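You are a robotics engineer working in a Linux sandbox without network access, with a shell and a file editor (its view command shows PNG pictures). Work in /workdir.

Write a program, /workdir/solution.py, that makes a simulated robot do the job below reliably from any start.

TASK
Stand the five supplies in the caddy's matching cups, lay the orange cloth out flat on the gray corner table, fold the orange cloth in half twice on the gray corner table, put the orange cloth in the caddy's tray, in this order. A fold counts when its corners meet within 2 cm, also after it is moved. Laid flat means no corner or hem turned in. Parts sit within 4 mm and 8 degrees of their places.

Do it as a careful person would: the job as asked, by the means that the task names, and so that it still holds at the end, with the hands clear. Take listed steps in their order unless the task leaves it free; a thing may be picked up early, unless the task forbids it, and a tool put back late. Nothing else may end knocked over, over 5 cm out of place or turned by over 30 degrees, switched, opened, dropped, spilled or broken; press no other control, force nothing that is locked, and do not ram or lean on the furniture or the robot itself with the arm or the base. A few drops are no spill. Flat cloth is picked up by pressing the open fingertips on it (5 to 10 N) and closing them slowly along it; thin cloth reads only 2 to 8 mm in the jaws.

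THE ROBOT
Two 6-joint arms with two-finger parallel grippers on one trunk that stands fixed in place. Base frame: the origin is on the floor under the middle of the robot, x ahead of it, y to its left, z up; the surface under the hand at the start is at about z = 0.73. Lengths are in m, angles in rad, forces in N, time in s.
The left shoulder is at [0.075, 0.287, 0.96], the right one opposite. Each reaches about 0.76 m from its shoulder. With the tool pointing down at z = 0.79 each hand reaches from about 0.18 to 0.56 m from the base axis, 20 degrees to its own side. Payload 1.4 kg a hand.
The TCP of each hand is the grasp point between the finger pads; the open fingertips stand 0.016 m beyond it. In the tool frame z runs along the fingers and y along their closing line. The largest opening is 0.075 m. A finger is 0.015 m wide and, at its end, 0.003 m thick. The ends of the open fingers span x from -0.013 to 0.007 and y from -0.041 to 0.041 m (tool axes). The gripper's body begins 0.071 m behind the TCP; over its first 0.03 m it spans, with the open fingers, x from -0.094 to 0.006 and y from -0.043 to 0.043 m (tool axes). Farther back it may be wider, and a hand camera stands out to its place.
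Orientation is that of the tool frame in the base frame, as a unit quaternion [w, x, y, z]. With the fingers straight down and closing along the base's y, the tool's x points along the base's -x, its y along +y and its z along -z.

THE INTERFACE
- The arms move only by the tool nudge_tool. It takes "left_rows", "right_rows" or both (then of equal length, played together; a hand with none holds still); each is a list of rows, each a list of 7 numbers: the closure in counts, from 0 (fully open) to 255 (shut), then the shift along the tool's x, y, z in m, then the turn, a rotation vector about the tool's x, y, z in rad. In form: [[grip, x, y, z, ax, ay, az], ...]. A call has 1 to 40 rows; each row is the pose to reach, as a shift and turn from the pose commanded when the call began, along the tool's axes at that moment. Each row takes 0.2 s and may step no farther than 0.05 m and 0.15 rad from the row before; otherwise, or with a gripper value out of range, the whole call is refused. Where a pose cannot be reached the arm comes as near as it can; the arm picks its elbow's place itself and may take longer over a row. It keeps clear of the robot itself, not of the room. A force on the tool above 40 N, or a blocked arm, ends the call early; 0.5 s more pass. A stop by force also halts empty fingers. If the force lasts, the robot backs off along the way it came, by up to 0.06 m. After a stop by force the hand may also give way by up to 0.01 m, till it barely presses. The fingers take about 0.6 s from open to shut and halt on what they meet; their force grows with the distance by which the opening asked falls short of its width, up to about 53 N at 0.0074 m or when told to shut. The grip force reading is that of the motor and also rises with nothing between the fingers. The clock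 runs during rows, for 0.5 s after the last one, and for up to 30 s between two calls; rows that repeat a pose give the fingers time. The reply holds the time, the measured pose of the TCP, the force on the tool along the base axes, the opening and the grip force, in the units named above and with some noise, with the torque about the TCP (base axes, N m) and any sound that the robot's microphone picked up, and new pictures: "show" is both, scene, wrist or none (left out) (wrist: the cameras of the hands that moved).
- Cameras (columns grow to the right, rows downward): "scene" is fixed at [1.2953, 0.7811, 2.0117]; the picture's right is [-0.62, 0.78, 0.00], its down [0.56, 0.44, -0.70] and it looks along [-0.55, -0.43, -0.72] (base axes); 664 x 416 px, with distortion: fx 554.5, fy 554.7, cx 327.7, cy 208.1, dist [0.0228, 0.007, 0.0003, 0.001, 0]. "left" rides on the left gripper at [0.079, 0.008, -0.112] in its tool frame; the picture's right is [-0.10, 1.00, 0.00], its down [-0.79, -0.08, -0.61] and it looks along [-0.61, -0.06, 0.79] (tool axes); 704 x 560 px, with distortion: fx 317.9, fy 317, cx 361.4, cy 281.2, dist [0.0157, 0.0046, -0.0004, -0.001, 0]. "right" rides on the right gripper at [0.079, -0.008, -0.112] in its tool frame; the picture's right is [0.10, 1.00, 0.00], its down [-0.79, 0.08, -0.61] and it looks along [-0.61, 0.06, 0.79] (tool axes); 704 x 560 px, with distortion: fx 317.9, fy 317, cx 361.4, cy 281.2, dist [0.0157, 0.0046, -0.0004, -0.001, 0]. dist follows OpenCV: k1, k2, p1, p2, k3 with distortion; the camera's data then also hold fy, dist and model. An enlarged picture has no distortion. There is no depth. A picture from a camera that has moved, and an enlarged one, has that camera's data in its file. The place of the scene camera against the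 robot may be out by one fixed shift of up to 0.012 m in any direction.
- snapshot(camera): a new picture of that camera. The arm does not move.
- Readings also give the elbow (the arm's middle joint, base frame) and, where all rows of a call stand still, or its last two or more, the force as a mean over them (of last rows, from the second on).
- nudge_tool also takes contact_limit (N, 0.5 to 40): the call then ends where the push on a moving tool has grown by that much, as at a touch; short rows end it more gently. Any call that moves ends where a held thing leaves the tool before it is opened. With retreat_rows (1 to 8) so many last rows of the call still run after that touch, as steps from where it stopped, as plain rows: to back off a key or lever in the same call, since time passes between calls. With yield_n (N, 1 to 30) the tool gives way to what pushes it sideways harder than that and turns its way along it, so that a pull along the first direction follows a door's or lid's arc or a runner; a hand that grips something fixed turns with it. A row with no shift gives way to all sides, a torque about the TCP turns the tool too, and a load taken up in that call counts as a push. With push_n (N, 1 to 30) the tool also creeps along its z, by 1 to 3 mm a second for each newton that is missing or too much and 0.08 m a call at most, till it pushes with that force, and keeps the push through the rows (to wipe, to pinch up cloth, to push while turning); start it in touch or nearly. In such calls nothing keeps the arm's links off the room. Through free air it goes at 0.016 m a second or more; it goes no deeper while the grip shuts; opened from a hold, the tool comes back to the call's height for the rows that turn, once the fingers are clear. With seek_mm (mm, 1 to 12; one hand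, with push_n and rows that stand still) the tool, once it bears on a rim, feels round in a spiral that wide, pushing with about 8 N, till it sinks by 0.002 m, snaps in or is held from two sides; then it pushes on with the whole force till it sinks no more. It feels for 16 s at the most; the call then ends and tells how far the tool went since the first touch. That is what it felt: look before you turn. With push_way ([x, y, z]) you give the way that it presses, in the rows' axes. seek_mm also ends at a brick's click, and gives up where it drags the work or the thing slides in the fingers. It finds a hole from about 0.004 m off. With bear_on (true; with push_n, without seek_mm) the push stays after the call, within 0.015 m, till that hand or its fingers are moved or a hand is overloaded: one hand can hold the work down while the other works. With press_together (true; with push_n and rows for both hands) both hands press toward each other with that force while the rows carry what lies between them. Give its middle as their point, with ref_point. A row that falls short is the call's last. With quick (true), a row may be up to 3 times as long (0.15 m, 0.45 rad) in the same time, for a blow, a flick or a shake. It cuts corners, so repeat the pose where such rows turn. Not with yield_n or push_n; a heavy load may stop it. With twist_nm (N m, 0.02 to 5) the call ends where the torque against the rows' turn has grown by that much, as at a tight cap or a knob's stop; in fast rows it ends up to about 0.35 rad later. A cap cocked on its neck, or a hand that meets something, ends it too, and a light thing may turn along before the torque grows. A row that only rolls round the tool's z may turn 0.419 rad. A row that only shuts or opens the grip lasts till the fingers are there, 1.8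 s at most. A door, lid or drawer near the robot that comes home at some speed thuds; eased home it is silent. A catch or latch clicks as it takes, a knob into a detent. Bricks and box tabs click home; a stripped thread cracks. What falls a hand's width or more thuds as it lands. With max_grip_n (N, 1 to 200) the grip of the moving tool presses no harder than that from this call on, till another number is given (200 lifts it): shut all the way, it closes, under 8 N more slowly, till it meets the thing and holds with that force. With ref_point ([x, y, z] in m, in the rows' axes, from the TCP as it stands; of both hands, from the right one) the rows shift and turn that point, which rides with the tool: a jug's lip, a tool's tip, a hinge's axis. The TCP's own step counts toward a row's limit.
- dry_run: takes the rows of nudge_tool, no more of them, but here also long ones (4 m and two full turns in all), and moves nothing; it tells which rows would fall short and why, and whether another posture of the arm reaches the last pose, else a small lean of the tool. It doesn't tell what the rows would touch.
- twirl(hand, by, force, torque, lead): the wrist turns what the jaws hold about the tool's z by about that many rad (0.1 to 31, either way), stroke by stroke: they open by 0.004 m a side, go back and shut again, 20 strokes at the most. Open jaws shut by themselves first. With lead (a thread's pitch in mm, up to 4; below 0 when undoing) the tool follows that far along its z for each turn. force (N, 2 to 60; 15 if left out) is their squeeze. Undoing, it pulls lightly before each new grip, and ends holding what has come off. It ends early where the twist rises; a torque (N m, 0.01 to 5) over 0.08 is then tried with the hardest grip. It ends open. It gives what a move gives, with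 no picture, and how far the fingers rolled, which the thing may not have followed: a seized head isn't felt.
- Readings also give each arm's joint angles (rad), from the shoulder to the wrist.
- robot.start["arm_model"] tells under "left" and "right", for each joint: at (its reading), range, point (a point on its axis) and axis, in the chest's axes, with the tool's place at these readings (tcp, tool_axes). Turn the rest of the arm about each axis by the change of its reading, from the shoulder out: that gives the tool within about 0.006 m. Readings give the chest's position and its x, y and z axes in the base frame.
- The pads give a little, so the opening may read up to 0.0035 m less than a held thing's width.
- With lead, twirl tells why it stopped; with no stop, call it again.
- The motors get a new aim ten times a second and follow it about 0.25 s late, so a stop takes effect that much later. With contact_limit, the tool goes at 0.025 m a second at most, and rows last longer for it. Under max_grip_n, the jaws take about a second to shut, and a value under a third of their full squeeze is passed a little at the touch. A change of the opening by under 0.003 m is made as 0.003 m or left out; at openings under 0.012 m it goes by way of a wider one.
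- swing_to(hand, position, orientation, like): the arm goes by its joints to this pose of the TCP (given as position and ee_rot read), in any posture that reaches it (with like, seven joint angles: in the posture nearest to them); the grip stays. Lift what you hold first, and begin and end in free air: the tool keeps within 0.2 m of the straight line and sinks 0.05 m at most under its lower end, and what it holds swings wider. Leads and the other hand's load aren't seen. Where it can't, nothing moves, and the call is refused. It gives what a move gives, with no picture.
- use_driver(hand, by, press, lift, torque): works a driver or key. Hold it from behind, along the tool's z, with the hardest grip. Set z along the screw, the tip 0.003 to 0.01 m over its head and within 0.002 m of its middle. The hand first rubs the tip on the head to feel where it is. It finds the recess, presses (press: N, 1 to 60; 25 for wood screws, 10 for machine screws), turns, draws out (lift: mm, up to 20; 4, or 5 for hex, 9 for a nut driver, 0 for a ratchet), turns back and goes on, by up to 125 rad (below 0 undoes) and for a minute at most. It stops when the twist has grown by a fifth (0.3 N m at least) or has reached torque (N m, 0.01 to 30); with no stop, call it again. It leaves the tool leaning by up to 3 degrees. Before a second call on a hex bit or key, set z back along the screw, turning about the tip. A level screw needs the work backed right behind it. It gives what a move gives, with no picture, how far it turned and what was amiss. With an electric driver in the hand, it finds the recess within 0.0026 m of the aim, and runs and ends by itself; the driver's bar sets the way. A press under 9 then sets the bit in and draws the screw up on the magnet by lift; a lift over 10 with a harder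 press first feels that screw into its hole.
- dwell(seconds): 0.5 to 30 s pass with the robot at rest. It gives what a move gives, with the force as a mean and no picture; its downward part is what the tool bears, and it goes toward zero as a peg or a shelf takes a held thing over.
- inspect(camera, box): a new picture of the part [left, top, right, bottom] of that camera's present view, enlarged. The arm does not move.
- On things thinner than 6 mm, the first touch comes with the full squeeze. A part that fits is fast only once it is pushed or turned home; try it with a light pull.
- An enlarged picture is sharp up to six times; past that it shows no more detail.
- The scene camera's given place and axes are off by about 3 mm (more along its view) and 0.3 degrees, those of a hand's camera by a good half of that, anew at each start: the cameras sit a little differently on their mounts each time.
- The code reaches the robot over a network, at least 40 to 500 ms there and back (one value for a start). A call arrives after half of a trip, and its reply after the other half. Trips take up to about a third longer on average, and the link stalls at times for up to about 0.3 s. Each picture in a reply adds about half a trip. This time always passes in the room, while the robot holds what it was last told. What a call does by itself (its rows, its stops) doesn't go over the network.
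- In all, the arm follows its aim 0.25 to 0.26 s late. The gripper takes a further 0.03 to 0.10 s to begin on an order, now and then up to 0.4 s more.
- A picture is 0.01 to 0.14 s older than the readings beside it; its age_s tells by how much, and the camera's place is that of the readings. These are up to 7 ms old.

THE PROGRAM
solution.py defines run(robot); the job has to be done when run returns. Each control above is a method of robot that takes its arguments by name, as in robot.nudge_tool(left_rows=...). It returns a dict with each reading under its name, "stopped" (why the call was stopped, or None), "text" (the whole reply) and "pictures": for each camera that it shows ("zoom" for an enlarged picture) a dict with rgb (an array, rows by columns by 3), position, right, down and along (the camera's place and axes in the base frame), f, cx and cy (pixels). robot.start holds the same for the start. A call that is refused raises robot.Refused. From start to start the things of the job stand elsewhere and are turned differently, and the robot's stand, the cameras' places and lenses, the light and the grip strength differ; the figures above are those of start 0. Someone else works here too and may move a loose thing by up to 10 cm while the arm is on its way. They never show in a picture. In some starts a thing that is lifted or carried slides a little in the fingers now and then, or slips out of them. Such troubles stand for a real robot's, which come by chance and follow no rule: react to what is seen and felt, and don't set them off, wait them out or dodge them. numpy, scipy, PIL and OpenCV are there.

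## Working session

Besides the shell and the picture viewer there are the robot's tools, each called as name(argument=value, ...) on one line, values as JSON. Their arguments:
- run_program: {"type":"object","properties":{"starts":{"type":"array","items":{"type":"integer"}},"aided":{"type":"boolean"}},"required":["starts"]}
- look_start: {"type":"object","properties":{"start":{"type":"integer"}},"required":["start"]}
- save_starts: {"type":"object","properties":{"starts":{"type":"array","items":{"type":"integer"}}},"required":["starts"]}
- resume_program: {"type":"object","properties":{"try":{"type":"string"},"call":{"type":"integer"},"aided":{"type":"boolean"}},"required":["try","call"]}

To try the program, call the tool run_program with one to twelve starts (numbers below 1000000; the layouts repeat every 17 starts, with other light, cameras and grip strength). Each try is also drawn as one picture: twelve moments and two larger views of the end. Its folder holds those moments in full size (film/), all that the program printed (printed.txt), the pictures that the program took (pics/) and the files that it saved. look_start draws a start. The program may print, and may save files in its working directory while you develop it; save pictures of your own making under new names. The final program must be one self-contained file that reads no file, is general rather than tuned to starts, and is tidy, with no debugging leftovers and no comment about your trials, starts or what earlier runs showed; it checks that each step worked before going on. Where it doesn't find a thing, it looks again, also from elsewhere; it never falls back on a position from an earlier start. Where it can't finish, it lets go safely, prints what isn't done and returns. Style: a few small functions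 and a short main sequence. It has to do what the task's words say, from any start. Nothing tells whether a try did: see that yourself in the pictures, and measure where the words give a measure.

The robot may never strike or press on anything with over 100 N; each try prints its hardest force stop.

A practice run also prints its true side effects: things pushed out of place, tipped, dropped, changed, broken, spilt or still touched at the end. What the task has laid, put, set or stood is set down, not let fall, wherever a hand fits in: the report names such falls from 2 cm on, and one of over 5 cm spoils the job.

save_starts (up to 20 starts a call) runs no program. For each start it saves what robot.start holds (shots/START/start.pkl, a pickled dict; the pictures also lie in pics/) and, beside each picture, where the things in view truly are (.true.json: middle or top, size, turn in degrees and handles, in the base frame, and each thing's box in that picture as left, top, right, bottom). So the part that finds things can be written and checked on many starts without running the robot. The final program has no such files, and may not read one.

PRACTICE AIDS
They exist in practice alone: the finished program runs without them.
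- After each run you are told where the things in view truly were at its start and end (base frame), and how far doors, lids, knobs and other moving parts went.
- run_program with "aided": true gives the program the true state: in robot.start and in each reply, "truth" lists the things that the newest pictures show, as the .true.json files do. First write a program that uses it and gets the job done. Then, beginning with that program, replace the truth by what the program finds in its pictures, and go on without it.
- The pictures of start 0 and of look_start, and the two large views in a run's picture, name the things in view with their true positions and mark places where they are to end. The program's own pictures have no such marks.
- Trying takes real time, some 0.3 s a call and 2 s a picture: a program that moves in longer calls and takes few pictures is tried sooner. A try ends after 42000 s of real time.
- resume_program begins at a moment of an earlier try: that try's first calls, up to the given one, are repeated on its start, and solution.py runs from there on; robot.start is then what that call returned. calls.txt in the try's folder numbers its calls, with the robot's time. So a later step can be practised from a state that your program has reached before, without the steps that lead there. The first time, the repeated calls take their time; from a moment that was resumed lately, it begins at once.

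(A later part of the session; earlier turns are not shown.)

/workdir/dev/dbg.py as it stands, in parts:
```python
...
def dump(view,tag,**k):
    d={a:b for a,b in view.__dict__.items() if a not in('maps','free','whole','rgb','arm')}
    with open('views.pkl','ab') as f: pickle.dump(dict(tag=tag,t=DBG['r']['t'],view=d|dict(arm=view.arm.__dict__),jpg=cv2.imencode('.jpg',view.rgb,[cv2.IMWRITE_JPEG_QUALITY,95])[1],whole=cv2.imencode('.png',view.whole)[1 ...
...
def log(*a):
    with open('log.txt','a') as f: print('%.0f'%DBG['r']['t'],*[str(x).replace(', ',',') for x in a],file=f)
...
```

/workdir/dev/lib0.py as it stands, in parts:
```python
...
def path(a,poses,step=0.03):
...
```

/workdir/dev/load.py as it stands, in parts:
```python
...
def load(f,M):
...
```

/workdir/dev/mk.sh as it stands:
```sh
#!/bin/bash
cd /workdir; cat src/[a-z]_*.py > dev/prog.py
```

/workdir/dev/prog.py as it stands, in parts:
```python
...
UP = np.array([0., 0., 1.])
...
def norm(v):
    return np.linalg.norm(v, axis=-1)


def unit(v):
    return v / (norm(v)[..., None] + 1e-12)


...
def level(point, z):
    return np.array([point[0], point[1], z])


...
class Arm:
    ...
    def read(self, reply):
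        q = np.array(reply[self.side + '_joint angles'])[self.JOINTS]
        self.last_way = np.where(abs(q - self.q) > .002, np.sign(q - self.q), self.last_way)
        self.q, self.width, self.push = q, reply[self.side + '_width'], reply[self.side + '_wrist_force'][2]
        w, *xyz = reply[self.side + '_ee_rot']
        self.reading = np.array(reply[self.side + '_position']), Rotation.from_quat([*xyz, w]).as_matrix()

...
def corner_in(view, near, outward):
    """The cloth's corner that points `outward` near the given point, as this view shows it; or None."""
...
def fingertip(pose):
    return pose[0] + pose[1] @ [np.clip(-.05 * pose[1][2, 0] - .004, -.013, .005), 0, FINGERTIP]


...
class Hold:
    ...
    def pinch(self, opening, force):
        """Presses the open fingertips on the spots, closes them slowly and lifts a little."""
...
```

```bash
cd /workdir; cat src/d_supplies.py; for s in 0 18 36 144; do echo == $s; cat runs/030_start$s/log.txt; done
```

```text
# ---------------------------------------------------------------- standing the supplies in their cups

def following(pose, old, new):
    """The pose moved along with a supply that goes from the old place to the new one."""
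    swing = turn(np.cross(old[3:], new[3:]))
    return new[:3] + swing @ (pose[0] - old[:3]), swing @ pose[1]


def holds(arm, supply):
    return abs(arm.width - 2 * supply.radius + .001) < .005


def take(rig, supply, grip, opening):
    """Checks the supply's place from close by and grips it. Returns where it sits in the hand, or None."""
    arm, old = rig.right, supply.place
    arm.opening, heading = opening, heading_of(-grip[1][:, 0])
    radial, tilt = heading_of(grip[0] - arm.shoulder), np.clip(np.arcsin(-grip[1][2, 0]), 0, .2)
    visit(rig, arm, (look_at(level(old, max(old[2], TABLE + .03)), h, tilt + more, .24, .3)
                     for h in (heading, radial) for more in (0, .15, .3, .45)))
    place, (match,) = supply.checked([rig.look(arm)], old)
    supply.place = place if match > (.6 if supply.colour == 'white' else .7) else None
    if supply.place is None or place[3:] @ old[3:] < .95:
        return None
    grip = following(grip, old, place)
    rig.move({arm: [arm.leaned((level(grip[0], TABLE + .13), grip[1])), raised(grip, .04)]})
    rig.settle({arm: raised(grip, .04)}, .004, 2)
    rig.move({arm: [grip]}, step=.012)
    rig.settle({arm: grip}, .003, 3)
    held = in_hand(arm.pose, place) * [1, 0, 1, 1, 0, 1]
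    rig.set_fingers([arm], 0, max_grip_n=45)
    supply.place = None
    return held if holds(arm, supply) else None


def watch(rig, point):
    """Sets the left hand where its camera sees the point aslant from the left."""
    rig.left.opening, heading = 0, heading_of(rig.caddy[1][:, 1])
    visit(rig, rig.left, (look_at(point, heading + swing, tilt, distance, .33)
                          for distance in (.42, .47, .37) for swing in (-.95, -1.2, -.7, -1.5) for tilt in (.55, .7, .4)))


def sighted(rig, supply, held):
    """The views of the watching and the carrying hand, with their poses refined by the caddy."""
    views = rig.look(rig.left), rig.look(rig.right)
    rig.cov[:3, :3] += np.diag([.002, .002, .01]) ** 2  # a touch shifts the caddy
    sight_caddy(rig, views, [supply.surface(in_room(rig.right.pose, held))])
    return views


def regard(rig, supply, held):
    """Looks at the supply in the hand with both cameras. Returns where it now sits and the correction of the hand's pose."""
    side, own = sighted(rig, supply, held)
    expected = in_room(own.pose, held)
    nearer = [points for s in rig.supplies if s.done for points in [s.surface(s.in_cup(rig.caddy))]
              if norm(points.mean(0) - side.eye) < norm(expected[:3] - side.eye)]
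    views, fits = [own.without([], hand=False), side.without(nearer + rig.right.shapes())], []
    for wide in .6, 2.5:
        spread = np.kron(np.eye(2), own.pose[1]) * [.003 * wide, .0015, .005 * wide, .06 * wide, .015, .06 * wide]
        place, matches = supply.fit(views, in_room(own.pose, held), spread @ spread.T, (6, 4, 4, 3, 2, 2))
        fits.append((matches.sum() - .05 * wide, in_hand(own.pose, place)))
    return max(fits, key=lambda fit: fit[0])[1], own.correction


class Landing:
    """The last centimetres of the held supply's way to its seat."""

    def __init__(self, rig, supply, held, correction, seat):
        self.rig, self.arm, self.supply, self.held, self.correction, self.seat = rig, rig.right, supply, held, correction, seat
        self.owed = 0.  # how far the hand has been sent down without going

    @property
    def foot(self):
        place = in_room(twisted(self.arm.pose, self.correction), self.held)
        return place[:3] - self.supply.half * place[3:]

    @property
    def off(self):
        """From where the foot belongs to where it is."""
        return self.foot - self.seat[:3] + self.supply.half * self.seat[3:]

    def steer(self, *shifts):
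        self.rig.play({self.arm: [self.arm.steering(self.foot, shift) for shift in shifts]})

    @property
    def borne(self):
        return self.owed > .02 or self.owed > .003 and self.arm.push > 2.5

    def aim(self, height):
        """Sinks to just over this height above the seat, closing in on the middle meanwhile."""
        for _ in range(6):
            gap = self.off[2] - height
            if norm(self.off[:2]) < .002 and gap < .007:
                return
            shift = level(-self.off, -np.clip(.6 * (gap - .003), 0, .008) if gap > .001 else .006)
            self.steer(shift / 2, shift)

    def sink(self, stroke):
        before = self.off[2]
        self.steer(-stroke / 2 * UP, -stroke * UP)
        self.owed = max(self.owed + stroke + 2 * (self.off[2] - before), 0)

    def enter(self):
        """Lowers it into its cup, sliding it about under a light push if it rests on the rim. Tells whether it went in."""
        self.aim(RIM - FLOOR)
        for spot in [np.zeros(3)] + [radius * way(angle) for radius in (.0035, .007) for angle in np.arange(7) * np.pi / 3.5]:
            for _ in range(12 if not spot.any() else 3):
                miss, before = (spot - self.off)[:2], self.off[2]
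                if before < .01:
                    return True
                if norm(miss) > .0012 and before > .0135:
                    self.steer(miss * (1 + .7 * self.borne))
                    self.owed = max(self.owed + 2 * min(self.off[2] - before + .001, 0), 0)
                elif self.borne:
                    break
                if not self.borne:
                    self.sink(.005)
        return self.off[2] < .01

    def rest(self):
        """Goes down till it is there or something bears it, and takes the push off."""
        for _ in range(12):
            if self.off[2] > -.007 and not self.borne:
                self.sink(np.clip(self.off[2], .003, .007))
        self.steer(np.clip(self.arm.push / 450, .002, .01) * UP)


def insert(rig, supply, held, correction, release):
    """Stands the supply in its cup, looking anew if it stays on the rim. Returns where it then sits in the hand."""
    arm, depth = rig.right, RIM - FLOOR
    for _ in range(3):
        if (release[1] @ held[3:])[2] < .93 or not holds(arm, supply):
            break
        upright = twisted(following(release, in_room(release, held), supply.in_cup(rig.caddy)), -correction)
        rig.move({arm: [raised(upright, depth + .026), raised(upright, depth + .016)]}, step=.02)
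        landing = Landing(rig, supply, held, sighted(rig, supply, held)[1].correction, supply.in_cup(rig.caddy))
        if norm(landing.off[:2]) < .015 and holds(arm, supply):
            supply.done = landing.enter()
            if supply.done:
                landing.rest()
                break
        rig.move({arm: [raised(arm.pose, .02 + landing.owed), arm.leaned(raised(upright, .07 + landing.owed))]}, step=.015)
        held, correction = regard(rig, supply, held)
    return held


def set_down(rig, supply, held, correction, release, seat):
    """Lowers the supply to a seat on a flat surface."""
    arm, release = rig.right, twisted(following(release, in_room(release, held), seat), -correction)
    rig.move({arm: [raised(release, .03), raised(release, .018)]}, step=.02)
    rig.settle({arm: raised(release, .012)}, .004, 2)
    Landing(rig, supply, held, correction, seat).rest()
    supply.place = seat if holds(arm, supply) else None


def put(rig, supply, held, goal, grip):
    """Carries the supply to its cup or the tray; the tray also takes what will not go in its cup, else it goes back."""
    arm, goals, home = rig.right, ['cup', 'cup', 'stand', 'stand', 'lay'], in_room(grip, held)
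    for goal in goals[goals.index(goal):]:
        planner = Planner(rig, supply)
        release = holds(arm, supply) and planner.cheapest(planner.releases(goal, held), 99)[1]
        if not release:
            continue
        rig.move({arm: arm.route(arm.leaned(raised(release, .06)), TRANSIT)})
        seat, correction, caddy = in_room(release, held), np.zeros(6), rig.caddy
        if goal == 'lay':
            sight_caddy(rig, [rig.look(arm)], [supply.surface(in_room(arm.pose, held))])
        elif holds(arm, supply):
            watch(rig, seat[:3] + .01 * UP)
            held, correction = regard(rig, supply, held)
        as_planned = goal == 'lay' or apart(caddy, rig.caddy) < .015 and (release[1] @ held[3:])[2] > .97
        if as_planned and holds(arm, supply):
            if goal != 'cup':
                return set_down(rig, supply, held, correction, release, np.r_[seat[:3] + rig.caddy[0] - caddy[0], seat[3:]])
            held = insert(rig, supply, held, correction, release)
            if supply.done:
                return
        park(rig, rig.left)
    if holds(arm, supply):
        rig.move({arm: arm.route(arm.leaned(raised(grip, .06)), TRANSIT)})
        set_down(rig, supply, held, np.zeros(6), grip, home)


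def let_go(rig, opening):
    """Opens the right hand gently, draws it straight up and takes the left one out of its way."""
    arm = rig.right
    arm.opening = min(arm.width, opening)
    rig.set_fingers([arm], opening, 3)
    rig.move({arm: [arm.leaned(raised(arm.pose, .05))]}, step=.015)
    if rig.left.pose[0][1] < .35:
        park(rig, rig.left)


def view_caddy(rig):
    """Views of the caddy from two sides by the right hand, by which its place is refined."""
    arm, (origin, axes), views = rig.right, rig.caddy, []
    arm.opening, point = 0, origin + .03 * axes[:, 1]
    for swings in (.4, .2, 0), (-.4, -.6, -.2):
        if visit(rig, arm, (look_at(point, heading_of(axes[:, 1]) + swing, tilt, .35) for swing in swings for tilt in (.3, .5, .1))):
            views.append(rig.look(arm))
    if not views or not sight_caddy(rig, views):
        calibrate(rig, arm)
    return views


def check_cups(rig):
    """Notes which supplies truly stand in their cups; of a white one in the shade only the cap stands out."""
    views = view_caddy(rig)
    for supply in rig.supplies:
        seat = supply.in_cup(rig.caddy)
        place, matches = supply.checked(views, seat)
        cap = max(sample(view.colour('white'), view.project(place[None, :3] + supply.half * UP))[0] for view in views)
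        supply.done = norm(place[:3] - seat[:3]) < .008 and (matches.max() > .4 or supply.colour == 'white' and cap > .3)


def stand_supplies(rig):
    """Brings every supply to its cup, the standing and easy ones first."""
    last_seen = None
    for _ in range(22):
        if all(s.done for s in rig.supplies):
            check_cups(rig)
        if any(not s.done and s.place is None for s in rig.supplies):
            survey(rig, last_seen)
        plans = []
        for supply in sorted((s for s in rig.supplies if not s.done and s.place is not None), key=lambda s: s.place[5] < .9):
            planner = Planner(rig, supply)
            plans.append((*planner.plan(), supply, planner.opening))
            if plans[-1][0] < 5:
                break
        cost, grip, goal, supply, opening = min(plans, key=lambda plan: plan[0], default=[None] * 5)
        if not grip:
            break
        last_seen = supply.place[:3]
        held = take(rig, supply, grip, opening)
        if held is not None:
            put(rig, supply, held, goal, rig.right.pose)
        let_go(rig, opening)
    missing = [s.name for s in rig.supplies if not s.done]
    if missing:
        raise Failed('not in their cups: ' + ', '.join(missing))
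== 0
45 depth 11 short 0 [13,35] | slope 35 deep 24 grip 200 press 2 steep 70
92  pinch  [8,12] [[1,1,-1],[0,1,3]] [2.1,2.3] [1.9,2.3]
95  drawn [15,-20,15,-33]
105  rolled [17,26]
116 fold1 [[-13,5],[-8,7]] top 30
125 one sides [146,316,154,301] mid [371,212] yaw 8
178  seen [1,0] [[-5,-5],[-12,-17]] width 162
191  pinch  [9,9] [[-1,3,-1],[-1,0,1]] [2.5,1.1] [2.3,1.3]
192 up [[-6,-3,-1],[-18,-19,-24]] span 118
206 down [41,54] B [455,243] A [[-25,-11,12],[-115,-118,16]] B [[5,5],[-5,-4]]
217 fold2 =217 [[26,60,1],[16,50,1],[19,30,23],[-62,-140,12]] top 34
225 packet sides [149,177,142,145] mid [418,143] yaw 13
225 spot [505,175] 0
244  nose [440,81] [406,243] len 169
272  scoop r 44 h -3 tip [23,9,-2] 1 moved [3,0] w 2.9 [32,3,2] 
290  scoop l 35 h 0 tip [22,0,2] -2 moved [6,1] w 2.1 [31,9,18] 
294  hang 60 70 [2.9,2.1] [[6,-17,-145],[2,-16,-129],[28,-15,-127],[-8,-146,37]]
300 aheld =213 [[53,38,1],[15,21,1],[35,46,21],[-102,-104,39]] top 45
300  laid 40 40
311 relaid =218 [[51,44,1],[15,23,1],[34,50,21],[-98,-115,16]] top 44
338  nose [412,79] [395,248] len 172
365  scoop r 44 h -3 tip [21,7,-3] 3 moved [2,0] w 2.3 [34,-1,2] 
389  scoop l 40 h -1 tip [22,-1,0] 2 moved [3,0] w 3.4 [29,6,11] 
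396  hang 70 70 [2.3,3.2] [[17,5,-138],[-1,-7,-108],[42,0,-114],[-12,-150,30]]
403 bheld =215 [[52,41,16],[24,30,5],[27,38,38],[-102,-108,42]] top 51
403  laid 64 58
414 tray =227 [[61,32,14],[31,25,5],[42,30,37],[-132,-89,19]] top 39
== 18
48 depth 14 short 0 [18,25] | slope 35 deep 24 grip 200 press 2 steep 70
102  pinch  [9,12] [[-3,-3,-1],[0,1,4]] [2.2,2.4] [1.9,2.2]
105  drawn [30,-14,9,-34]
115  rolled [17,26]
132 fold1 [[16,3],[-8,3]] top 27
141 one sides [136,300,160,296] mid [354,226] yaw -1
179  seen [-1,-2] [[-3,-24],[-5,-9]] width 138
193  pinch  [12,8] [[-1,0,-2],[1,1,0]] [2.4,3.2] [1.9,3.2]
194 up [[-7,-8,0],[-10,-1,11]] span 108
210 down [44,48] B [442,256] A [[-20,-21,15],[-15,-15,23]] B [[16,-3],[10,-10]]
231 fold2 =21 [[1,9,2],[-6,3,1],[4,-4,18],[2,-6,18]] top 34
240 packet sides [124,152,154,164] mid [419,174] yaw -4
240 spot [505,175] 0
262  nose [423,90] [413,258] len 166
292  scoop r 40 h -2 tip [24,5,-2] 3 moved [0,0] w 3.5 [33,-2,4] 
312  scoop l 44 h -3 tip [8,-5,-3] 15 moved [7,-2] w 3.5 [23,5,9] 
316  hang 64 70 [3.5,3.2] [[7,-12,-138],[1,-20,-133],[22,-25,-128],[16,-20,-124]]
324 aheld =18 [[5,7,1],[-3,-5,1],[2,1,15],[-4,-3,14]] top 43
324  laid 40 40
335 relaid =16 [[5,7,1],[-3,-5,1],[2,1,13],[-3,-2,12]] top 43
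370  nose [436,81] [404,239] len 169
400  scoop r 40 h -2 tip [23,7,-2] 1 moved [0,0] w 3.5 [33,4,4] 
420  scoop l 44 h -3 tip [22,3,0] 3 moved [5,-2] w 4.1 [29,10,9] 
429  hang 70 68 [3.5,4.1] [[35,-3,-99],[31,-17,-96],[60,-17,-83],[56,-8,-80]]
435 MOVE fell short
436 bheld =34 [[7,2,12],[-5,-19,5],[4,2,15],[-5,14,14]] top 66
436  laid 58 58
440 MOVE fell short
448 tray =32 [[6,3,12],[-5,-18,5],[2,2,16],[-4,13,15]] top 42
== 36
41 depth 11 short -4 [22,20] | slope 35 deep 24 grip 15 press 2 steep 70
90  pinch  [10,13] [[-1,0,1],[2,2,6]] [2.3,2.6] [2.3,2.6]
93  drawn [12,-23,16,-23]
103  rolled [17,32]
119 fold1 [[-4,5],[-5,8]] top 14
127 one sides [154,304,152,308] mid [356,222] yaw -1
180  seen [-2,-3] [[6,8],[-1,3]] width 155
194  pinch  [12,15] [[0,1,0],[1,3,3]] [20.8,20.3] STOP [8,8] [2.3,3.6] [2.1,3.1]
195 up [[-3,8,-5],[-6,8,4]] span 127
209 down [40,54] B [448,250] A [[-13,-2,16],[-8,-2,23]] B [[10,-1],[4,-8]]
221 fold2 =35 [[-5,-1,1],[-12,-7,1],[8,5,25],[10,4,26]] top 31
229 packet sides [170,145,167,157] mid [443,156] yaw 6
229 spot [530,175] 0
248  nose [456,61] [421,241] len 173
276  scoop r 40 h -1 tip [20,8,0] 5 moved [0,0] w 0.8 [30,1,2] 
296  scoop l 40 h 2 tip [0,-3,3] 14 moved [1,0] w 4.2 [9,7,16] 
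300  hang 60 70 [0.8,3.9] [[0,-21,-131],[0,-27,-120],[17,-35,-153],[16,-37,-144]]
306 aheld =111 [[-51,8,1],[-55,2,2],[56,-7,6],[49,-4,7]] top 34
306  laid 40 40
317 relaid =111 [[-52,4,1],[-55,-3,3],[56,-2,6],[49,1,7]] top 24
348  nose [443,72] [422,251] len 182
377  scoop r 40 h -1 tip [20,8,0] 4 moved [7,2] w 0.5 [30,-1,4] 
397  scoop l 35 h 3 tip [22,-1,14] 2 moved [8,2] w 3.9 [31,5,17] 
405  hang 70 70 [0.0,3.9] [[4,8,-122],[2,8,-106],[27,-17,-148],[27,-9,-139]]
413 bheld =62 [[-8,12,14],[-30,4,5],[19,-10,41],[18,-6,44]] top 45
413  laid 84 64
423 tray =62 [[-9,11,12],[-30,1,5],[20,-8,40],[19,-5,43]] top 43
== 144
45 depth 11 short -4 [22,20] | slope 35 deep 30 grip 200 press 2 steep 45
93  pinch  [6,10] [[-1,-1,4],[1,2,4]] [2.3,2.7] [1.9,2.3]
96  drawn [18,-21,18,-23]
106  rolled [17,26]
116 fold1 [[-5,4],[-8,8]] top 16
125 one sides [152,302,158,302] mid [351,225] yaw -1
160  seen [-1,0] [[8,10],[1,4]] width 152
173  pinch  [13,16] [[-2,1,2],[0,0,3]] [1.9,3.0] [1.5,2.7]
174 up [[0,9,-5],[-1,10,3]] span 126
189 down [41,54] B [454,253] A [[-14,1,18],[-8,2,24]] B [[13,0],[7,-10]]
204 fold2 =30 [[-2,-2,2],[-9,-12,1],[10,8,15],[0,7,17]] top 24
213 packet sides [165,143,161,157] mid [431,159] yaw 5
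213 spot [505,175] 0
231  nose [427,85] [406,248] len 169
258  scoop r 35 h 3 tip [29,8,3] 2 moved [-1,1] w 3.0 [42,4,18] 
281  scoop l 35 h 5 tip [32,0,11] 2 moved [11,0] w 4.2 [40,6,18] 
285  hang 45 45 [3.0,4.2] [[7,8,-132],[1,0,-123],[26,20,-123],[35,26,-108]]
291 aheld =27 [[7,-5,1],[-13,-9,1],[9,3,14],[-3,11,18]] top 29
291  laid 40 40
302 relaid =27 [[8,-5,1],[-11,-10,1],[8,4,14],[-4,10,18]] top 27
310  nose [399,91] [396,247] len 169
342  scoop r 35 h 3 tip [28,6,3] 4 moved [0,0] w 3.8 [41,-3,14] 
361  scoop l 35 h 5 tip [30,0,12] -1 moved [6,-4] w 4.2 [38,3,20] 
369  hang 45 45 [3.8,4.2] [[23,16,-118],[17,4,-111],[39,21,-111],[43,29,-96]]
375 bheld =27 [[6,-4,6],[-4,-13,5],[2,6,18],[-4,10,19]] top 49
375  laid 72 58
386 tray =27 [[6,-5,6],[-5,-13,5],[4,6,18],[-4,11,19]] top 22
```

```bash
cd /workdir; ls runs/030_start144/ | tr '\n' ' '; cat dev/sheet.py dev/w5.py dev/load.py; for s in 54 72 90 108 126 180 198; do echo == $s; grep -E "fold1|down|fold2|relaid|tray" runs/030_start$s/log.txt; done
```

```text
calls.txt dry.txt film film.png log.txt pics printed.txt solution.py trace.txt views.pkl z01_flat.jpg z02_drawn.jpg z03_fold1.jpg z04_before.jpg z05_up.jpg z06_apex.jpg z07_down.jpg z08_fold2.jpg z09_a0.jpg z10_ain.jpg z11_ashut.jpg z12_ain.jpg z13_ashut.jpg z14_ahang.jpg z15_aheld.jpg z16_relaid.jpg z17_b0.jpg z18_bin.jpg z19_bshut.jpg z20_bin.jpg z21_bshut.jpg z22_bhang.jpg z23_bheld.jpg z24_tray.jpg import sys,cv2,numpy as np
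def sheet(files,out,cols=3,scale=1.0,labels=None):
    ims=[cv2.imread(f) if isinstance(f,str) else f for f in files]
    ims=[cv2.resize(i,None,fx=scale,fy=scale,interpolation=cv2.INTER_AREA if scale<1 else cv2.INTER_CUBIC) for i in ims]
    h=max(i.shape[0] for i in ims);w=max(i.shape[1] for i in ims)
    rows=(len(ims)+cols-1)//cols
    o=np.zeros((rows*h,cols*w,3),np.uint8)
    for k,i in enumerate(ims):
        i=i.copy()
        lab=labels[k] if labels else (files[k] if isinstance(files[k],str) else str(k))
        cv2.putText(i,lab[-40:],(4,14),0,0.45,(0,0,0),3);cv2.putText(i,lab[-40:],(4,14),0,0.45,(0,255,255),1)
        o[k//cols*h:k//cols*h+i.shape[0],k%cols*w:k%cols*w+i.shape[1]]=i
    cv2.imwrite(out,o)
if __name__=='__main__':
    sheet(sys.argv[4:],sys.argv[1],int(sys.argv[2]),float(sys.argv[3]))
import sys; sys.path[:0]=['dev']
import prog as M; from prog import *; from load import *
# usage: cols x0,y0,x1,y1 run:index,index...
ims=[]; x0,y0,x1,y1=map(int,sys.argv[2].split(','))
for a in sys.argv[3:]:
    d,idx=a.split(':',1); es=load(f'runs/{d}/views.pkl',M); L=open(f'runs/{d}/log.txt').read().split('\n')
    for spec in idx.split(','):
        word,n,k=spec.split('/'); T=[float(l.split()[0]) for l in L if len(l.split())>1 and l.split()[1]==word][int(n)]; j=max(i for i,e in enumerate(es) if e['t']<=T+.5)+int(k); e=es[j]
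        v=e['view']; im=v.rgb.copy(); t=next((t for t in e['truth'] or [] if t['name']=='orange cloth'),None)
        if t:
            for i,p in enumerate(v.project(np.array(t['own_corners']))): cv2.circle(im,tuple(np.clip(p,-999,2000).round().astype(int).tolist()),4,[(255,0,255),(0,255,0),(0,0,255),(0,255,255)][i],1)
        im=im[y0:y1,x0:x1].copy(); cv2.putText(im,f"{d[9:]} {v.arm.side[0]} {e['t']:.0f}",(3,14),0,.5,(255,255,0),1); ims.append(im)
n=int(sys.argv[1]); ims+=[ims[0]*0]*(-len(ims)%n); im=np.vstack([np.hstack(ims[i:i+n]) for i in range(0,len(ims),n)]); s=min(1.5,1400/im.shape[1])
cv2.imwrite('dev/s1.png',cv2.resize(im,None,fx=s,fy=s,interpolation=cv2.INTER_AREA)[...,::-1])
import pickle,glob,cv2,numpy as np
def load(f,M):
    out=[]
    with open(f,'rb') as h:
        while True:
            try: e=pickle.load(h)
            except EOFError: break
            a=M.Arm.__new__(M.Arm); a.__dict__=e['view']['arm']; v=M.View.__new__(M.View); v.__dict__=e['view']; v.arm=a; e['view']=v; out.append(e)
            if 'jpg' in e: v.rgb=cv2.imdecode(e.pop('jpg'),1); v.whole=cv2.imdecode(e.pop('whole'),0); v.maps={}; v.free=v.without([]).free
            if 'whole' not in v.__dict__: v.whole=np.uint8(v.rgb.max(2)>0); v.hand=[v.pixels(p) for p in M.hand_parts(a.width)[:5]]
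    return out
NAMES=dict(white='alcohol bottle',purple='glue stick',yellow='grease jar',red='needle tube',blue='oil bottle')
def truth(es):
    T={}
    for e in es: T.update({t['name']:t for t in e['truth'] or []})
    return T
== 54
126 fold1 [[-2,6],[-5,9]] top 14
220 down [41,54] B [452,243] A [[-24,-10,12],[-17,-7,20]] B [[11,-2],[3,-7]]
240 fold2 =25 [[9,4,2],[1,-3,1],[-6,3,22],[-3,-4,17]] top 32
337 relaid =24 [[10,2,2],[1,-5,1],[-5,5,21],[-5,-2,18]] top 32
421 tray =24 [[10,1,2],[1,-5,1],[-5,5,21],[-5,-2,18]] top 32
== 72
142 fold1 [[-1,-2],[-42,22]] top 21
229 down [31,54] B [437,318] A [[-22,2,20],[-16,1,22]] B [[8,23],[10,-26]]
247 fold2 =49 [[-1,21,1],[-1,-28,1],[7,8,18],[-6,-2,21]] top 48
365 relaid =63 [[11,19,1],[-16,-39,1],[9,9,16],[-6,11,13]] top 27
464 tray =70 [[-3,20,24],[-1,-49,12],[6,12,43],[-3,16,25]] top 54
== 90
119 fold1 [[-15,6],[-7,7]] top 28
214 down [39,54] B [447,278] A [[-23,-1,18],[-15,-4,22]] B [[7,0],[6,-10]]
225 fold2 =39 [[6,1,2],[6,-11,1],[7,6,13],[-19,4,27]] top 27
326 relaid =43 [[6,-3,2],[5,-19,1],[16,10,6],[-25,12,1]] top 57
434 tray =70 [[5,-6,5],[-1,-40,5],[12,16,16],[-17,30,5]] top 46
== 108
120 fold1 [[-2,-3],[-29,-1]] top 17
194 down [38,54] B [444,298] A [[-19,-2,20],[-20,-3,18]] B [[-2,11],[4,-14]]
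212 fold2 =36 [[1,7,1],[8,-17,1],[5,6,12],[-15,5,18]] top 26
305 relaid =45 [[10,4,1],[10,-22,1],[-2,8,9],[-18,10,18]] top 30
405 tray =35 [[4,3,30],[-6,-20,26],[3,2,32],[-3,16,24]] top 34
== 126
141 fold1 [[-9,6],[-6,8]] top 16
232 down [40,54] B [431,267] A [[-23,1,22],[-21,3,26]] B [[5,5],[-1,-3]]
244 fold2 =32 [[1,-2,2],[-5,-10,1],[9,8,19],[-4,3,31]] top 34
366 relaid =38 [[-21,-1,1],[6,-25,1],[13,14,2],[4,12,11]] top 26
== 180
132 fold1 [[-8,6],[-8,8]] top 14
214 down [44,54] B [445,247] A [[-22,-6,18],[-16,-5,24]] B [[9,6],[5,-5]]
226 fold2 =25 [[-1,9,2],[-3,-2,1],[2,0,22],[3,-7,22]] top 34
339 relaid =16 [[2,6,2],[-4,-4,1],[4,1,14],[-4,-2,14]] top 28
435 tray =43 [[-11,3,24],[-15,-19,14],[17,6,23],[10,10,34]] top 57
== 198
122 fold1 [[-2,4],[-7,10]] top 16
195 down [44,59] B [440,240] A [[-15,1,21],[-10,1,28]] B [[17,2],[11,-7]]
209 fold2 =29 [[-1,-5,2],[-6,-14,1],[11,8,11],[-3,10,14]] top 22
307 relaid =53 [[-2,5,1],[-22,-22,1],[25,3,5],[0,16,6]] top 25
393 tray =56 [[-3,4,7],[-26,-11,10],[27,-6,29],[3,12,29]] top 48
```

```bash
cd /workdir; f=""; for s in 54 144 180 198; do for z in 06_apex 07_down 08_fold2 16_relaid; do f="$f runs/030_start$s/z$z.jpg"; done; done; python dev/sheet.py dev/s1.png 4 .56 $f; python -c "
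import cv2;print(cv2.imread('/workdir/dev/s1.png').shape)"
```

```text
(928, 1488, 3)
```

View /workdir/dev/s1.png

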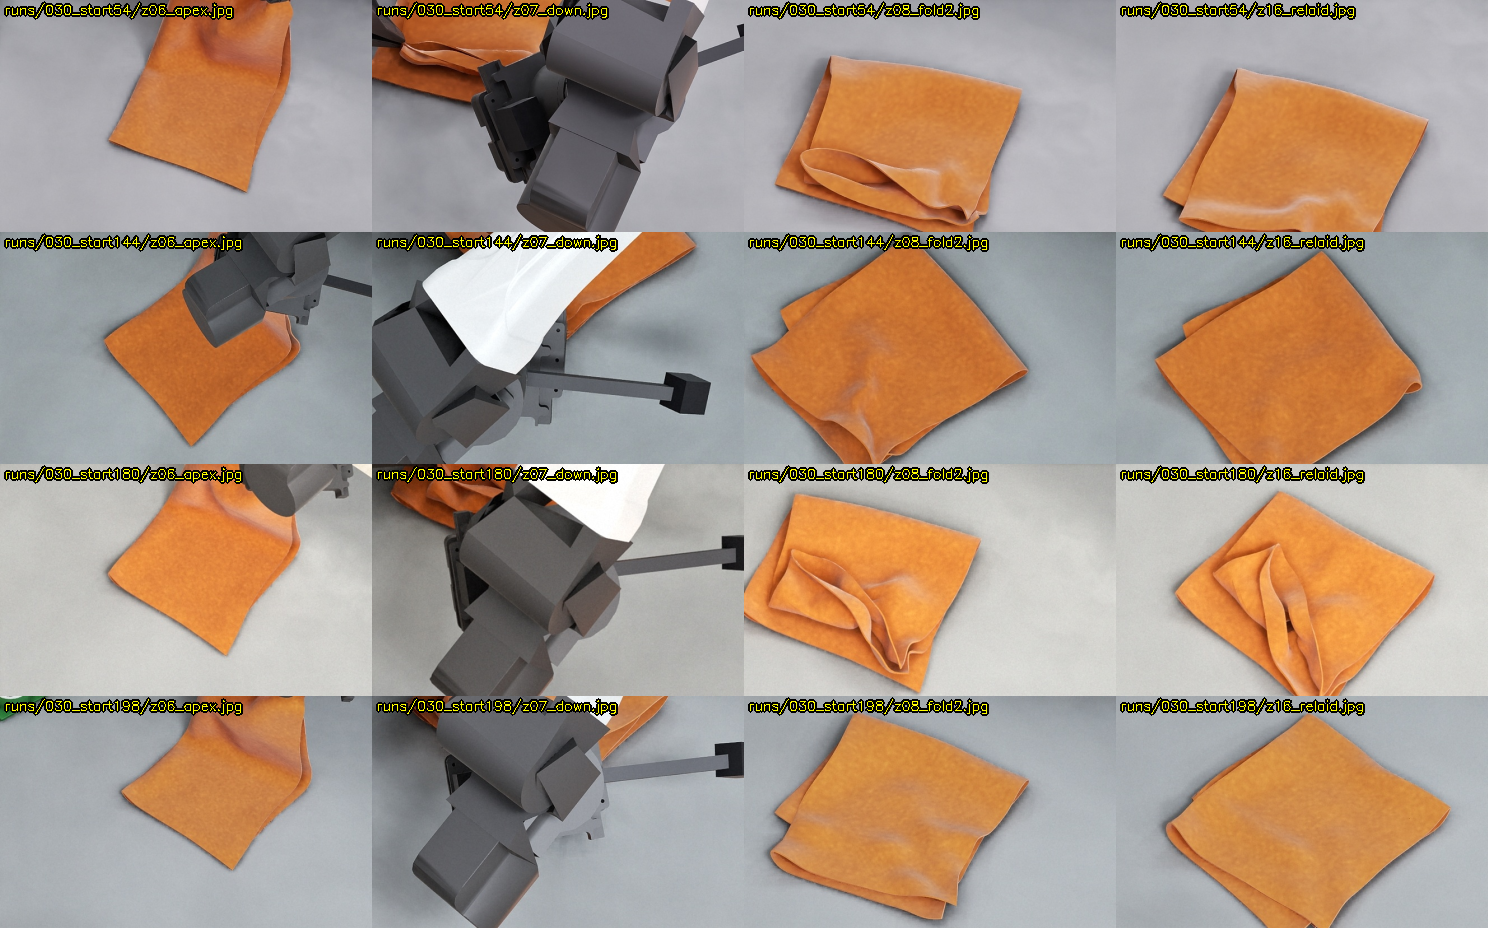

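```bash
cd /workdir; cat > dev/y4.py <<'E'
import sys,glob; sys.path[:0]=['dev']
import prog as M; from prog import *; from load import *
ims=[]
for d in sorted(glob.glob('runs/030_start*')+glob.glob('runs/026_start*')):
    try: L=open(d+'/log.txt').read().split('\n'); T=[float(l.split()[0]) for l in L if 'drawn' in l][0]; res=[l for l in L if 'fold1' in l][0]
    except Exception as e: continue
    es=load(d+'/views.pkl',M); j=max(i for i,e in enumerate(es) if e['t']<=T+.5); out=[]
    for e in es[j-1:j+1]:
        v=e['view']; t=next((t for t in e['truth'] or [] if t['name']=='orange cloth'),None); f=fingertip(v.pose); C=np.array(t['own_corners']); s=1 if v.arm.side=='left' else -1
        pair=sorted(sorted(C,key=lambda c:norm(c-f))[:2],key=lambda c:c[0]); ahead=unit(level(pair[1]-pair[0],0)); out_=s*np.cross(UP,ahead)
        seen=[corner_in(v,c,unit(out_+k*ahead)) for c,k in zip(pair,(-1,1))]
        out.append((v.arm.side[0],[None if c is None else int(1e3*norm((c-f)[:2])) for c in seen],[int(1e3*norm((c-f)[:2])) for c in pair],round(v.arm.width*1e3,1)))
        ims.append((d[5:],v.arm.side,v.rgb))
    print(d[5:],out,res.split('fold1')[1],flush=True)
import pickle; pickle.dump([(a,b,cv2.imencode('.jpg',c[...,::-1])[1]) for a,b,c in ims],open('/tmp/pinch.pkl','wb'))
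E
sh dev/mk.sh; python dev/y4.py
```

```text
026_start0 [('r', [127, 128], [127, 136], 2.3), ('l', [134, 131], [137, 126], 2.1)]  [[-2,3],[-7,7]] top 13
026_start108 [('r', [128, 131], [129, 133], 2.0), ('l', [131, 124], [129, 122], 1.4)]  [[-2,-10],[-37,54]] top 22
026_start126 [('r', [None, 131], [130, 129], 2.3), ('l', [134, 137], [135, 129], 2.0)]  [[-6,4],[-6,6]] top 15
026_start144 [('r', [134, 137], [131, 137], 1.9), ('l', [134, 137], [129, 136], 2.3)]  [[-2,3],[-9,4]] top 14
026_start162 [('r', [None, 121], [135, 125], 1.6), ('l', [133, 131], [134, 133], 2.1)]  [[-1,0],[-38,7]] top 17
026_start18 [('r', [136, 134], [141, 130], 2.2), ('l', [134, 133], [135, 126], 2.2)]  [[-6,3],[-8,8]] top 15
026_start180 [('r', [133, 138], [130, 141], 1.9), ('l', [133, 134], [133, 129], 2.2)]  [[-2,3],[-36,7]] top 18
026_start198 [('r', [130, 134], [132, 135], 2.0), ('l', [137, 137], [133, 132], 2.4)]  [[-2,1],[-12,5]] top 13
026_start36 [('r', [137, 136], [129, 138], 2.1), ('l', [136, 141], [125, 140], 2.3)]  [[-4,6],[-5,8]] top 15
026_start54 [('r', [135, 141], [125, 146], 1.9), ('l', [126, 139], [132, 128], 2.2)]  [[-3,5],[-7,8]] top 17
026_start72 [('r', [135, 140], [134, 136], 2.1), ('l', [134, 136], [131, 130], 2.6)]  [[-5,5],[-10,6]] top 15
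026_start90 [('r', [132, 133], [132, 134], 2.2), ('l', [135, 136], [137, 132], 2.2)]  [[-6,3],[-8,8]] top 15
030_start0 [('r', [130, 131], [130, 140], 1.9), ('l', [127, 130], [131, 125], 2.3)]  [[-13,5],[-8,7]] top 30
030_start108 [('r', [122, 125], [123, 128], 2.0), ('l', [131, 128], [128, 127], 1.7)]  [[-2,-3],[-29,-1]] top 17
030_start126 [('r', [None, 130], [128, 129], 2.0), ('l', [133, 137], [134, 130], 2.6)]  [[-9,6],[-6,8]] top 16
030_start144 [('r', [133, 135], [132, 133], 1.9), ('l', [136, 137], [130, 136], 2.3)]  [[-5,4],[-8,8]] top 16
030_start18 [('r', [119, 142], [124, 138], 1.9), ('l', [133, 132], [135, 125], 2.2)]  [[16,3],[-8,3]] top 27
030_start180 [('r', [134, 137], [131, 140], 1.9), ('l', [132, 134], [133, 129], 2.2)]  [[-8,6],[-8,8]] top 14
030_start198 [('r', [129, 131], [131, 132], 2.2), ('l', [136, 137], [132, 133], 2.2)]  [[-2,4],[-7,10]] top 16
030_start36 [('r', [139, 138], [130, 139], 2.3), ('l', [138, 142], [128, 136], 2.6)]  [[-4,5],[-5,8]] top 14
030_start54 [('r', [137, 141], [127, 145], 1.9), ('l', [126, 137], [133, 128], 1.9)]  [[-2,6],[-5,9]] top 14
030_start72 [('r', [125, 130], [125, 129], 2.1), ('l', [136, 140], [133, 135], 1.3)]  [[-1,-2],[-42,22]] top 21
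030_start90 [('r', [133, 133], [132, 135], 2.0), ('l', [135, 135], [137, 132], 2.2)]  [[-15,6],[-7,7]] top 28
```

```bash
cd /workdir; ls runs/026_start162 | tr '\n' ' '; f=""; for s in 030_start72 030_start108 026_start162 026_start180 026_start108 030_start18; do f="$f $(ls runs/$s/z*fold1.jpg)"; done; python dev/sheet.py dev/s1.png 3 .75 $f; for s in 030_start72 026_start180; do grep -n -A14 "max_grip_n': 200" runs/$s/trace.txt | head -16 | cut -c1-260; done
```

```text
calls.txt dry.txt film film.png log.txt pics printed.txt solution.py trace.txt views.pkl z01_flat.jpg z02_drawn.jpg z03_fold1.jpg z04_before.jpg z05_up.jpg z06_apex.jpg z07_near.jpg z08_down.jpg z09_left.jpg z10_fold2.jpg z11_before.jpg z12_up4.jpg z13_tray.jpg 48:48 113.1 {'max_grip_n': 200, 'right_rows': 2, 'left_rows': 2} | l [0.402 0.421 0.75 ] q[-0.43  0.66  1.92  0.47  1.66  1.09] w0.0013 F[-0.1, 0.8, 3.5] | r [0.409 0.152 0.754] q[ 0.89  1.35  0.55  0.88  1.32 -0.61] w0.0021 F[1.4, 1.6, 0.1] 
49-49 114.7 {'right_rows': 3, 'left_rows': 3} | l [0.398 0.42  0.765] q[-0.43  0.62  1.92  0.52  1.68  1.09] w0.0013 F[-0.3, -0.1, -0.9] | r [0.411 0.155 0.783] q[ 0.9   1.41  0.33  1.05  1.32 -0.61] w0.0021 F[-1.9, -3.0, 1.7] 
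50-50 115.8 {'show': 'wrist', 'right_rows': 1} | r [0.412 0.155 0.783] q[ 0.89  1.4   0.33  1.05  1.32 -0.61] w0.0021 F[-0.8, -1.0, 0.4] 
51-51 117.0 {'show': 'wrist', 'left_rows': 1} | l [0.399 0.42  0.765] q[-0.43  0.62  1.92  0.52  1.68  1.09] w0.0013 F[1.5, 0.5, -1.3] 
52-52 122.2 {'right_rows': 16, 'left_rows': 16} | l [0.226 0.411 0.933] q[-0.75 -0.23  2.21  1.06  1.66  0.78] w0.0013 F[2.5, 0.8, 0.7] | r [0.223 0.151 0.916] q[ 1.22  0.8   0.94  1.14  1.48 -0.34] w0.0021 F[2.1, 4.8, 1.2] 
53-53 126.9 {'right_rows': 19, 'left_rows': 19} | l [0.42  0.414 0.761] q[-0.31  1.14  1.08  1.36  1.86  1.25] w0.0013 F[-5.9, -2.9, 1.8] | r [0.412 0.142 0.774] q[ 0.78  1.23  0.78  0.75  0.98 -0.66] w0.0021 F[-8.0, -5.2, 1.0] 
54-54 128.4 {'right_rows': 1, 'left_rows': 1} | l [0.418 0.414 0.754] q[-0.31  1.17  1.06  1.38  1.87  1.27] w0.0013 F[-5.5, -2.3, 1.8] | r [0.413 0.143 0.756] q[ 0.78  1.3   0.71  0.77  0.98 -0.66] w0.0021 F[-7.5, -6.2, 0.7] 
55-55 130.1 {'right_rows': 3, 'left_rows': 3} | l [0.414 0.416 0.756] q[-0.31  1.17  1.06  1.39  1.89  1.27] w0.0161 F[1.0, 0.1, 1.9] | r [0.413 0.138 0.753] q[ 0.78  1.32  0.68  0.81  0.99 -0.66] w0.0164 F[-3.2, -2.1, 0.5] 
56-56 132.0 {'right_rows': 5, 'left_rows': 5} | l [0.422 0.414 0.756] q[-0.3   1.14  1.08  1.34  1.88  1.27] w0.0159 F[6.4, 2.6, 1.1] | r [0.429 0.141 0.751] q[ 0.76  1.28  0.8   0.63  0.95 -0.68] w0.0161 F[3.6, 2.2, 2.1] 
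57-57 134.1 {'right_rows': 2, 'left_rows': 2} | l [0.421 0.413 0.758] q[-0.3   1.14  1.08  1.35  1.88  1.27] w0.0273 F[1.7, 0.5, 2.7] | r [0.425 0.141 0.751] q[ 0.76  1.28  0.8   0.64  0.94 -0.67] w0.0281 F[-3.4, -2.1, 1.5] 
58-58 136.5 {'right_rows': 7, 'left_rows': 7} | l [0.444 0.41  0.828] q[-0.28  0.82  1.3   1.2   1.87  1.3 ] w0.0276 F[7.7, 2.2, -0.1] | r [0.431 0.117 0.818] q[ 0.72  1.11  0.86  0.78  0.95 -0.71] w0.0283 F[-4.3, -3.5, -0.9] 
59-59 141.5 {'right_rows': 19, 'left_rows': 19} | l [0.282 0.42  1.021] q[-0.46  0.04  1.63  1.41  1.58 -0.49] w0.0276 F[3.0, 0.7, 2.0] | r [ 0.278 -0.419  1.024] q[-0.4   0.07  1.59  1.48  1.56 -0.4 ] w0.0283 F[-3.7, 1.6, -3.3] 
60-60 145.7 {'left_rows': 12} | l [0.273 0.391 1.018] q[-0.33 -0.16  1.8   1.42  1.49 -1.33] w0.0 F[1.7, 0.9, 2.3] 
61-61 146.7 {'show': 'wrist', 'left_rows': 1} | l [0.272 0.391 1.018] q[-0.33 -0.16  1.8   1.42  1.49 -1.32] w0.0 F[2.5, 2.0, 1.9] 
62-62 150.9 {'left_rows': 13} | l [0.239 0.259 1.02 ] q[ 0.13 -0.31  1.91  1.4   1.61  0.38] w0.0 F[1.2, 0.9, 2.1] 
--
45:45 101.8 {'max_grip_n': 200, 'right_rows': 2, 'left_rows': 2} | l [0.411 0.365 0.75 ] q[-0.24  0.7   1.88  0.59  1.66  1.32] w0.0022 F[-2.0, -0.4, 4.1] | r [0.406 0.096 0.752] q[ 0.85  1.13  1.    0.75  1.38 -0.66] w0.0019 F[-1.4, -2.4, 3.5] 
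46-46 103.1 {'right_rows': 3, 'left_rows': 3} | l [0.403 0.363 0.76 ] q[-0.25  0.67  1.87  0.66  1.66  1.32] w0.0022 F[-2.4, -1.0, -0.8] | r [0.404 0.094 0.756] q[ 0.85  1.12  0.99  0.78  1.38 -0.66] w0.0019 F[-1.9, -1.6, -0.8] 
47-47 104.0 {'show': 'wrist', 'right_rows': 1} | r [0.404 0.094 0.756] q[ 0.85  1.12  0.99  0.78  1.38 -0.66] w0.0019 F[-0.7, -0.3, -1.6] 
48-48 105.1 {'show': 'wrist', 'left_rows': 1} | l [0.404 0.363 0.76 ] q[-0.25  0.67  1.87  0.66  1.66  1.32] w0.0022 F[0.3, -0.7, -0.4] 
49-49 110.0 {'right_rows': 17, 'left_rows': 17} | l [0.229 0.357 0.932] q[-0.42 -0.3   2.26  1.17  1.66  1.16] w0.0022 F[2.3, 0.0, 2.0] | r [0.225 0.089 0.93 ] q[ 1.18  0.48  1.41  0.95  1.45 -0.38] w0.0019 F[2.0, 3.2, 0.7] 
50-50 114.8 {'right_rows': 19, 'left_rows': 19} | l [0.413 0.361 0.758] q[-0.2   0.95  1.4   1.15  1.72  1.38] w0.0022 F[-2.4, -0.3, 0.7] | r [0.413 0.095 0.769] q[ 0.76  1.18  0.84  0.9   1.11 -0.74] w0.0019 F[4.3, 4.0, 0.9] 
51-51 115.8 {'right_rows': 1, 'left_rows': 1} | l [0.416 0.359 0.753] q[-0.19  0.99  1.35  1.18  1.73  1.39] w0.0022 F[-5.6, 0.0, 0.9] | r [0.415 0.091 0.76 ] q[ 0.75  1.19  0.86  0.88  1.1  -0.74] w0.0019 F[3.6, 2.6, 0.7] 
52-52 117.4 {'right_rows': 3, 'left_rows': 3} | l [0.415 0.359 0.754] q[-0.19  0.99  1.35  1.19  1.73  1.39] w0.0156 F[-3.2, 0.2, -0.4] | r [0.413 0.088 0.756] q[ 0.74  1.2   0.86  0.9   1.09 -0.75] w0.0158 F[-1.6, -0.2, 1.4] 
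53-53 119.4 {'right_rows': 6, 'left_rows': 6} | l [0.44  0.362 0.755] q[-0.19  1.07  1.17  1.27  1.73  1.39] w0.0156 F[-5.7, -0.5, 1.2] | r [0.434 0.091 0.753] q[ 0.72  1.2   0.89  0.79  1.08 -0.77] w0.0158 F[5.7, 5.3, 1.7] 
54-54 120.8 {'right_rows': 2, 'left_rows': 2} | l [0.441 0.362 0.755] q[-0.18  1.08  1.16  1.28  1.73  1.39] w0.0276 F[-4.0, -1.6, -0.3] | r [0.429 0.09  0.754] q[ 0.72  1.19  0.89  0.81  1.06 -0.77] w0.0276 F[2.0, 3.1, 0.0] 
55-55 122.9 {'right_rows': 7, 'left_rows': 7} | l [0.45  0.359 0.833] q[-0.18  0.91  1.14  1.4   1.73  1.4 ] w0.0276 F[6.0, 1.3, -0.6] | r [0.436 0.074 0.827] q[ 0.69  1.06  0.85  0.99  1.06 -0.8 ] w0.0276 F[-6.2, -3.9, -1.7] 
56-56 127.3 {'right_rows': 18, 'left_rows': 18} | l [0.283 0.418 1.024] q[-0.4   0.12  1.54  1.52  1.57 -0.38] w0.0276 F[2.2, 0.6, 1.7] | r [ 0.281 -0.416  1.02 ] q[-0.44  0.04  1.62  1.43  1.55 -0.44] w0.0276 F[-4.8, 2.5, -4.3] 
57-57 131.5 {'left_rows': 14} | l [0.271 0.398 0.986] q[-0.44 -0.1   1.89  1.42  1.27 -1.58] w0.0 F[1.1, -0.6, 0.5] 
58-58 132.5 {'show': 'wrist', 'left_rows': 1} | l [0.271 0.398 0.986] q[-0.44 -0.1   1.89  1.42  1.27 -1.58] w0.0 F[1.7, -0.1, 0.1] 
59-59 136.4 {'left_rows': 13} | l [0.213 0.227 1.019] q[ 0.34 -0.27  1.9   1.47  1.59  0.46] w0.0 F[-1.4, 2.1, -2.2] 
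--
```

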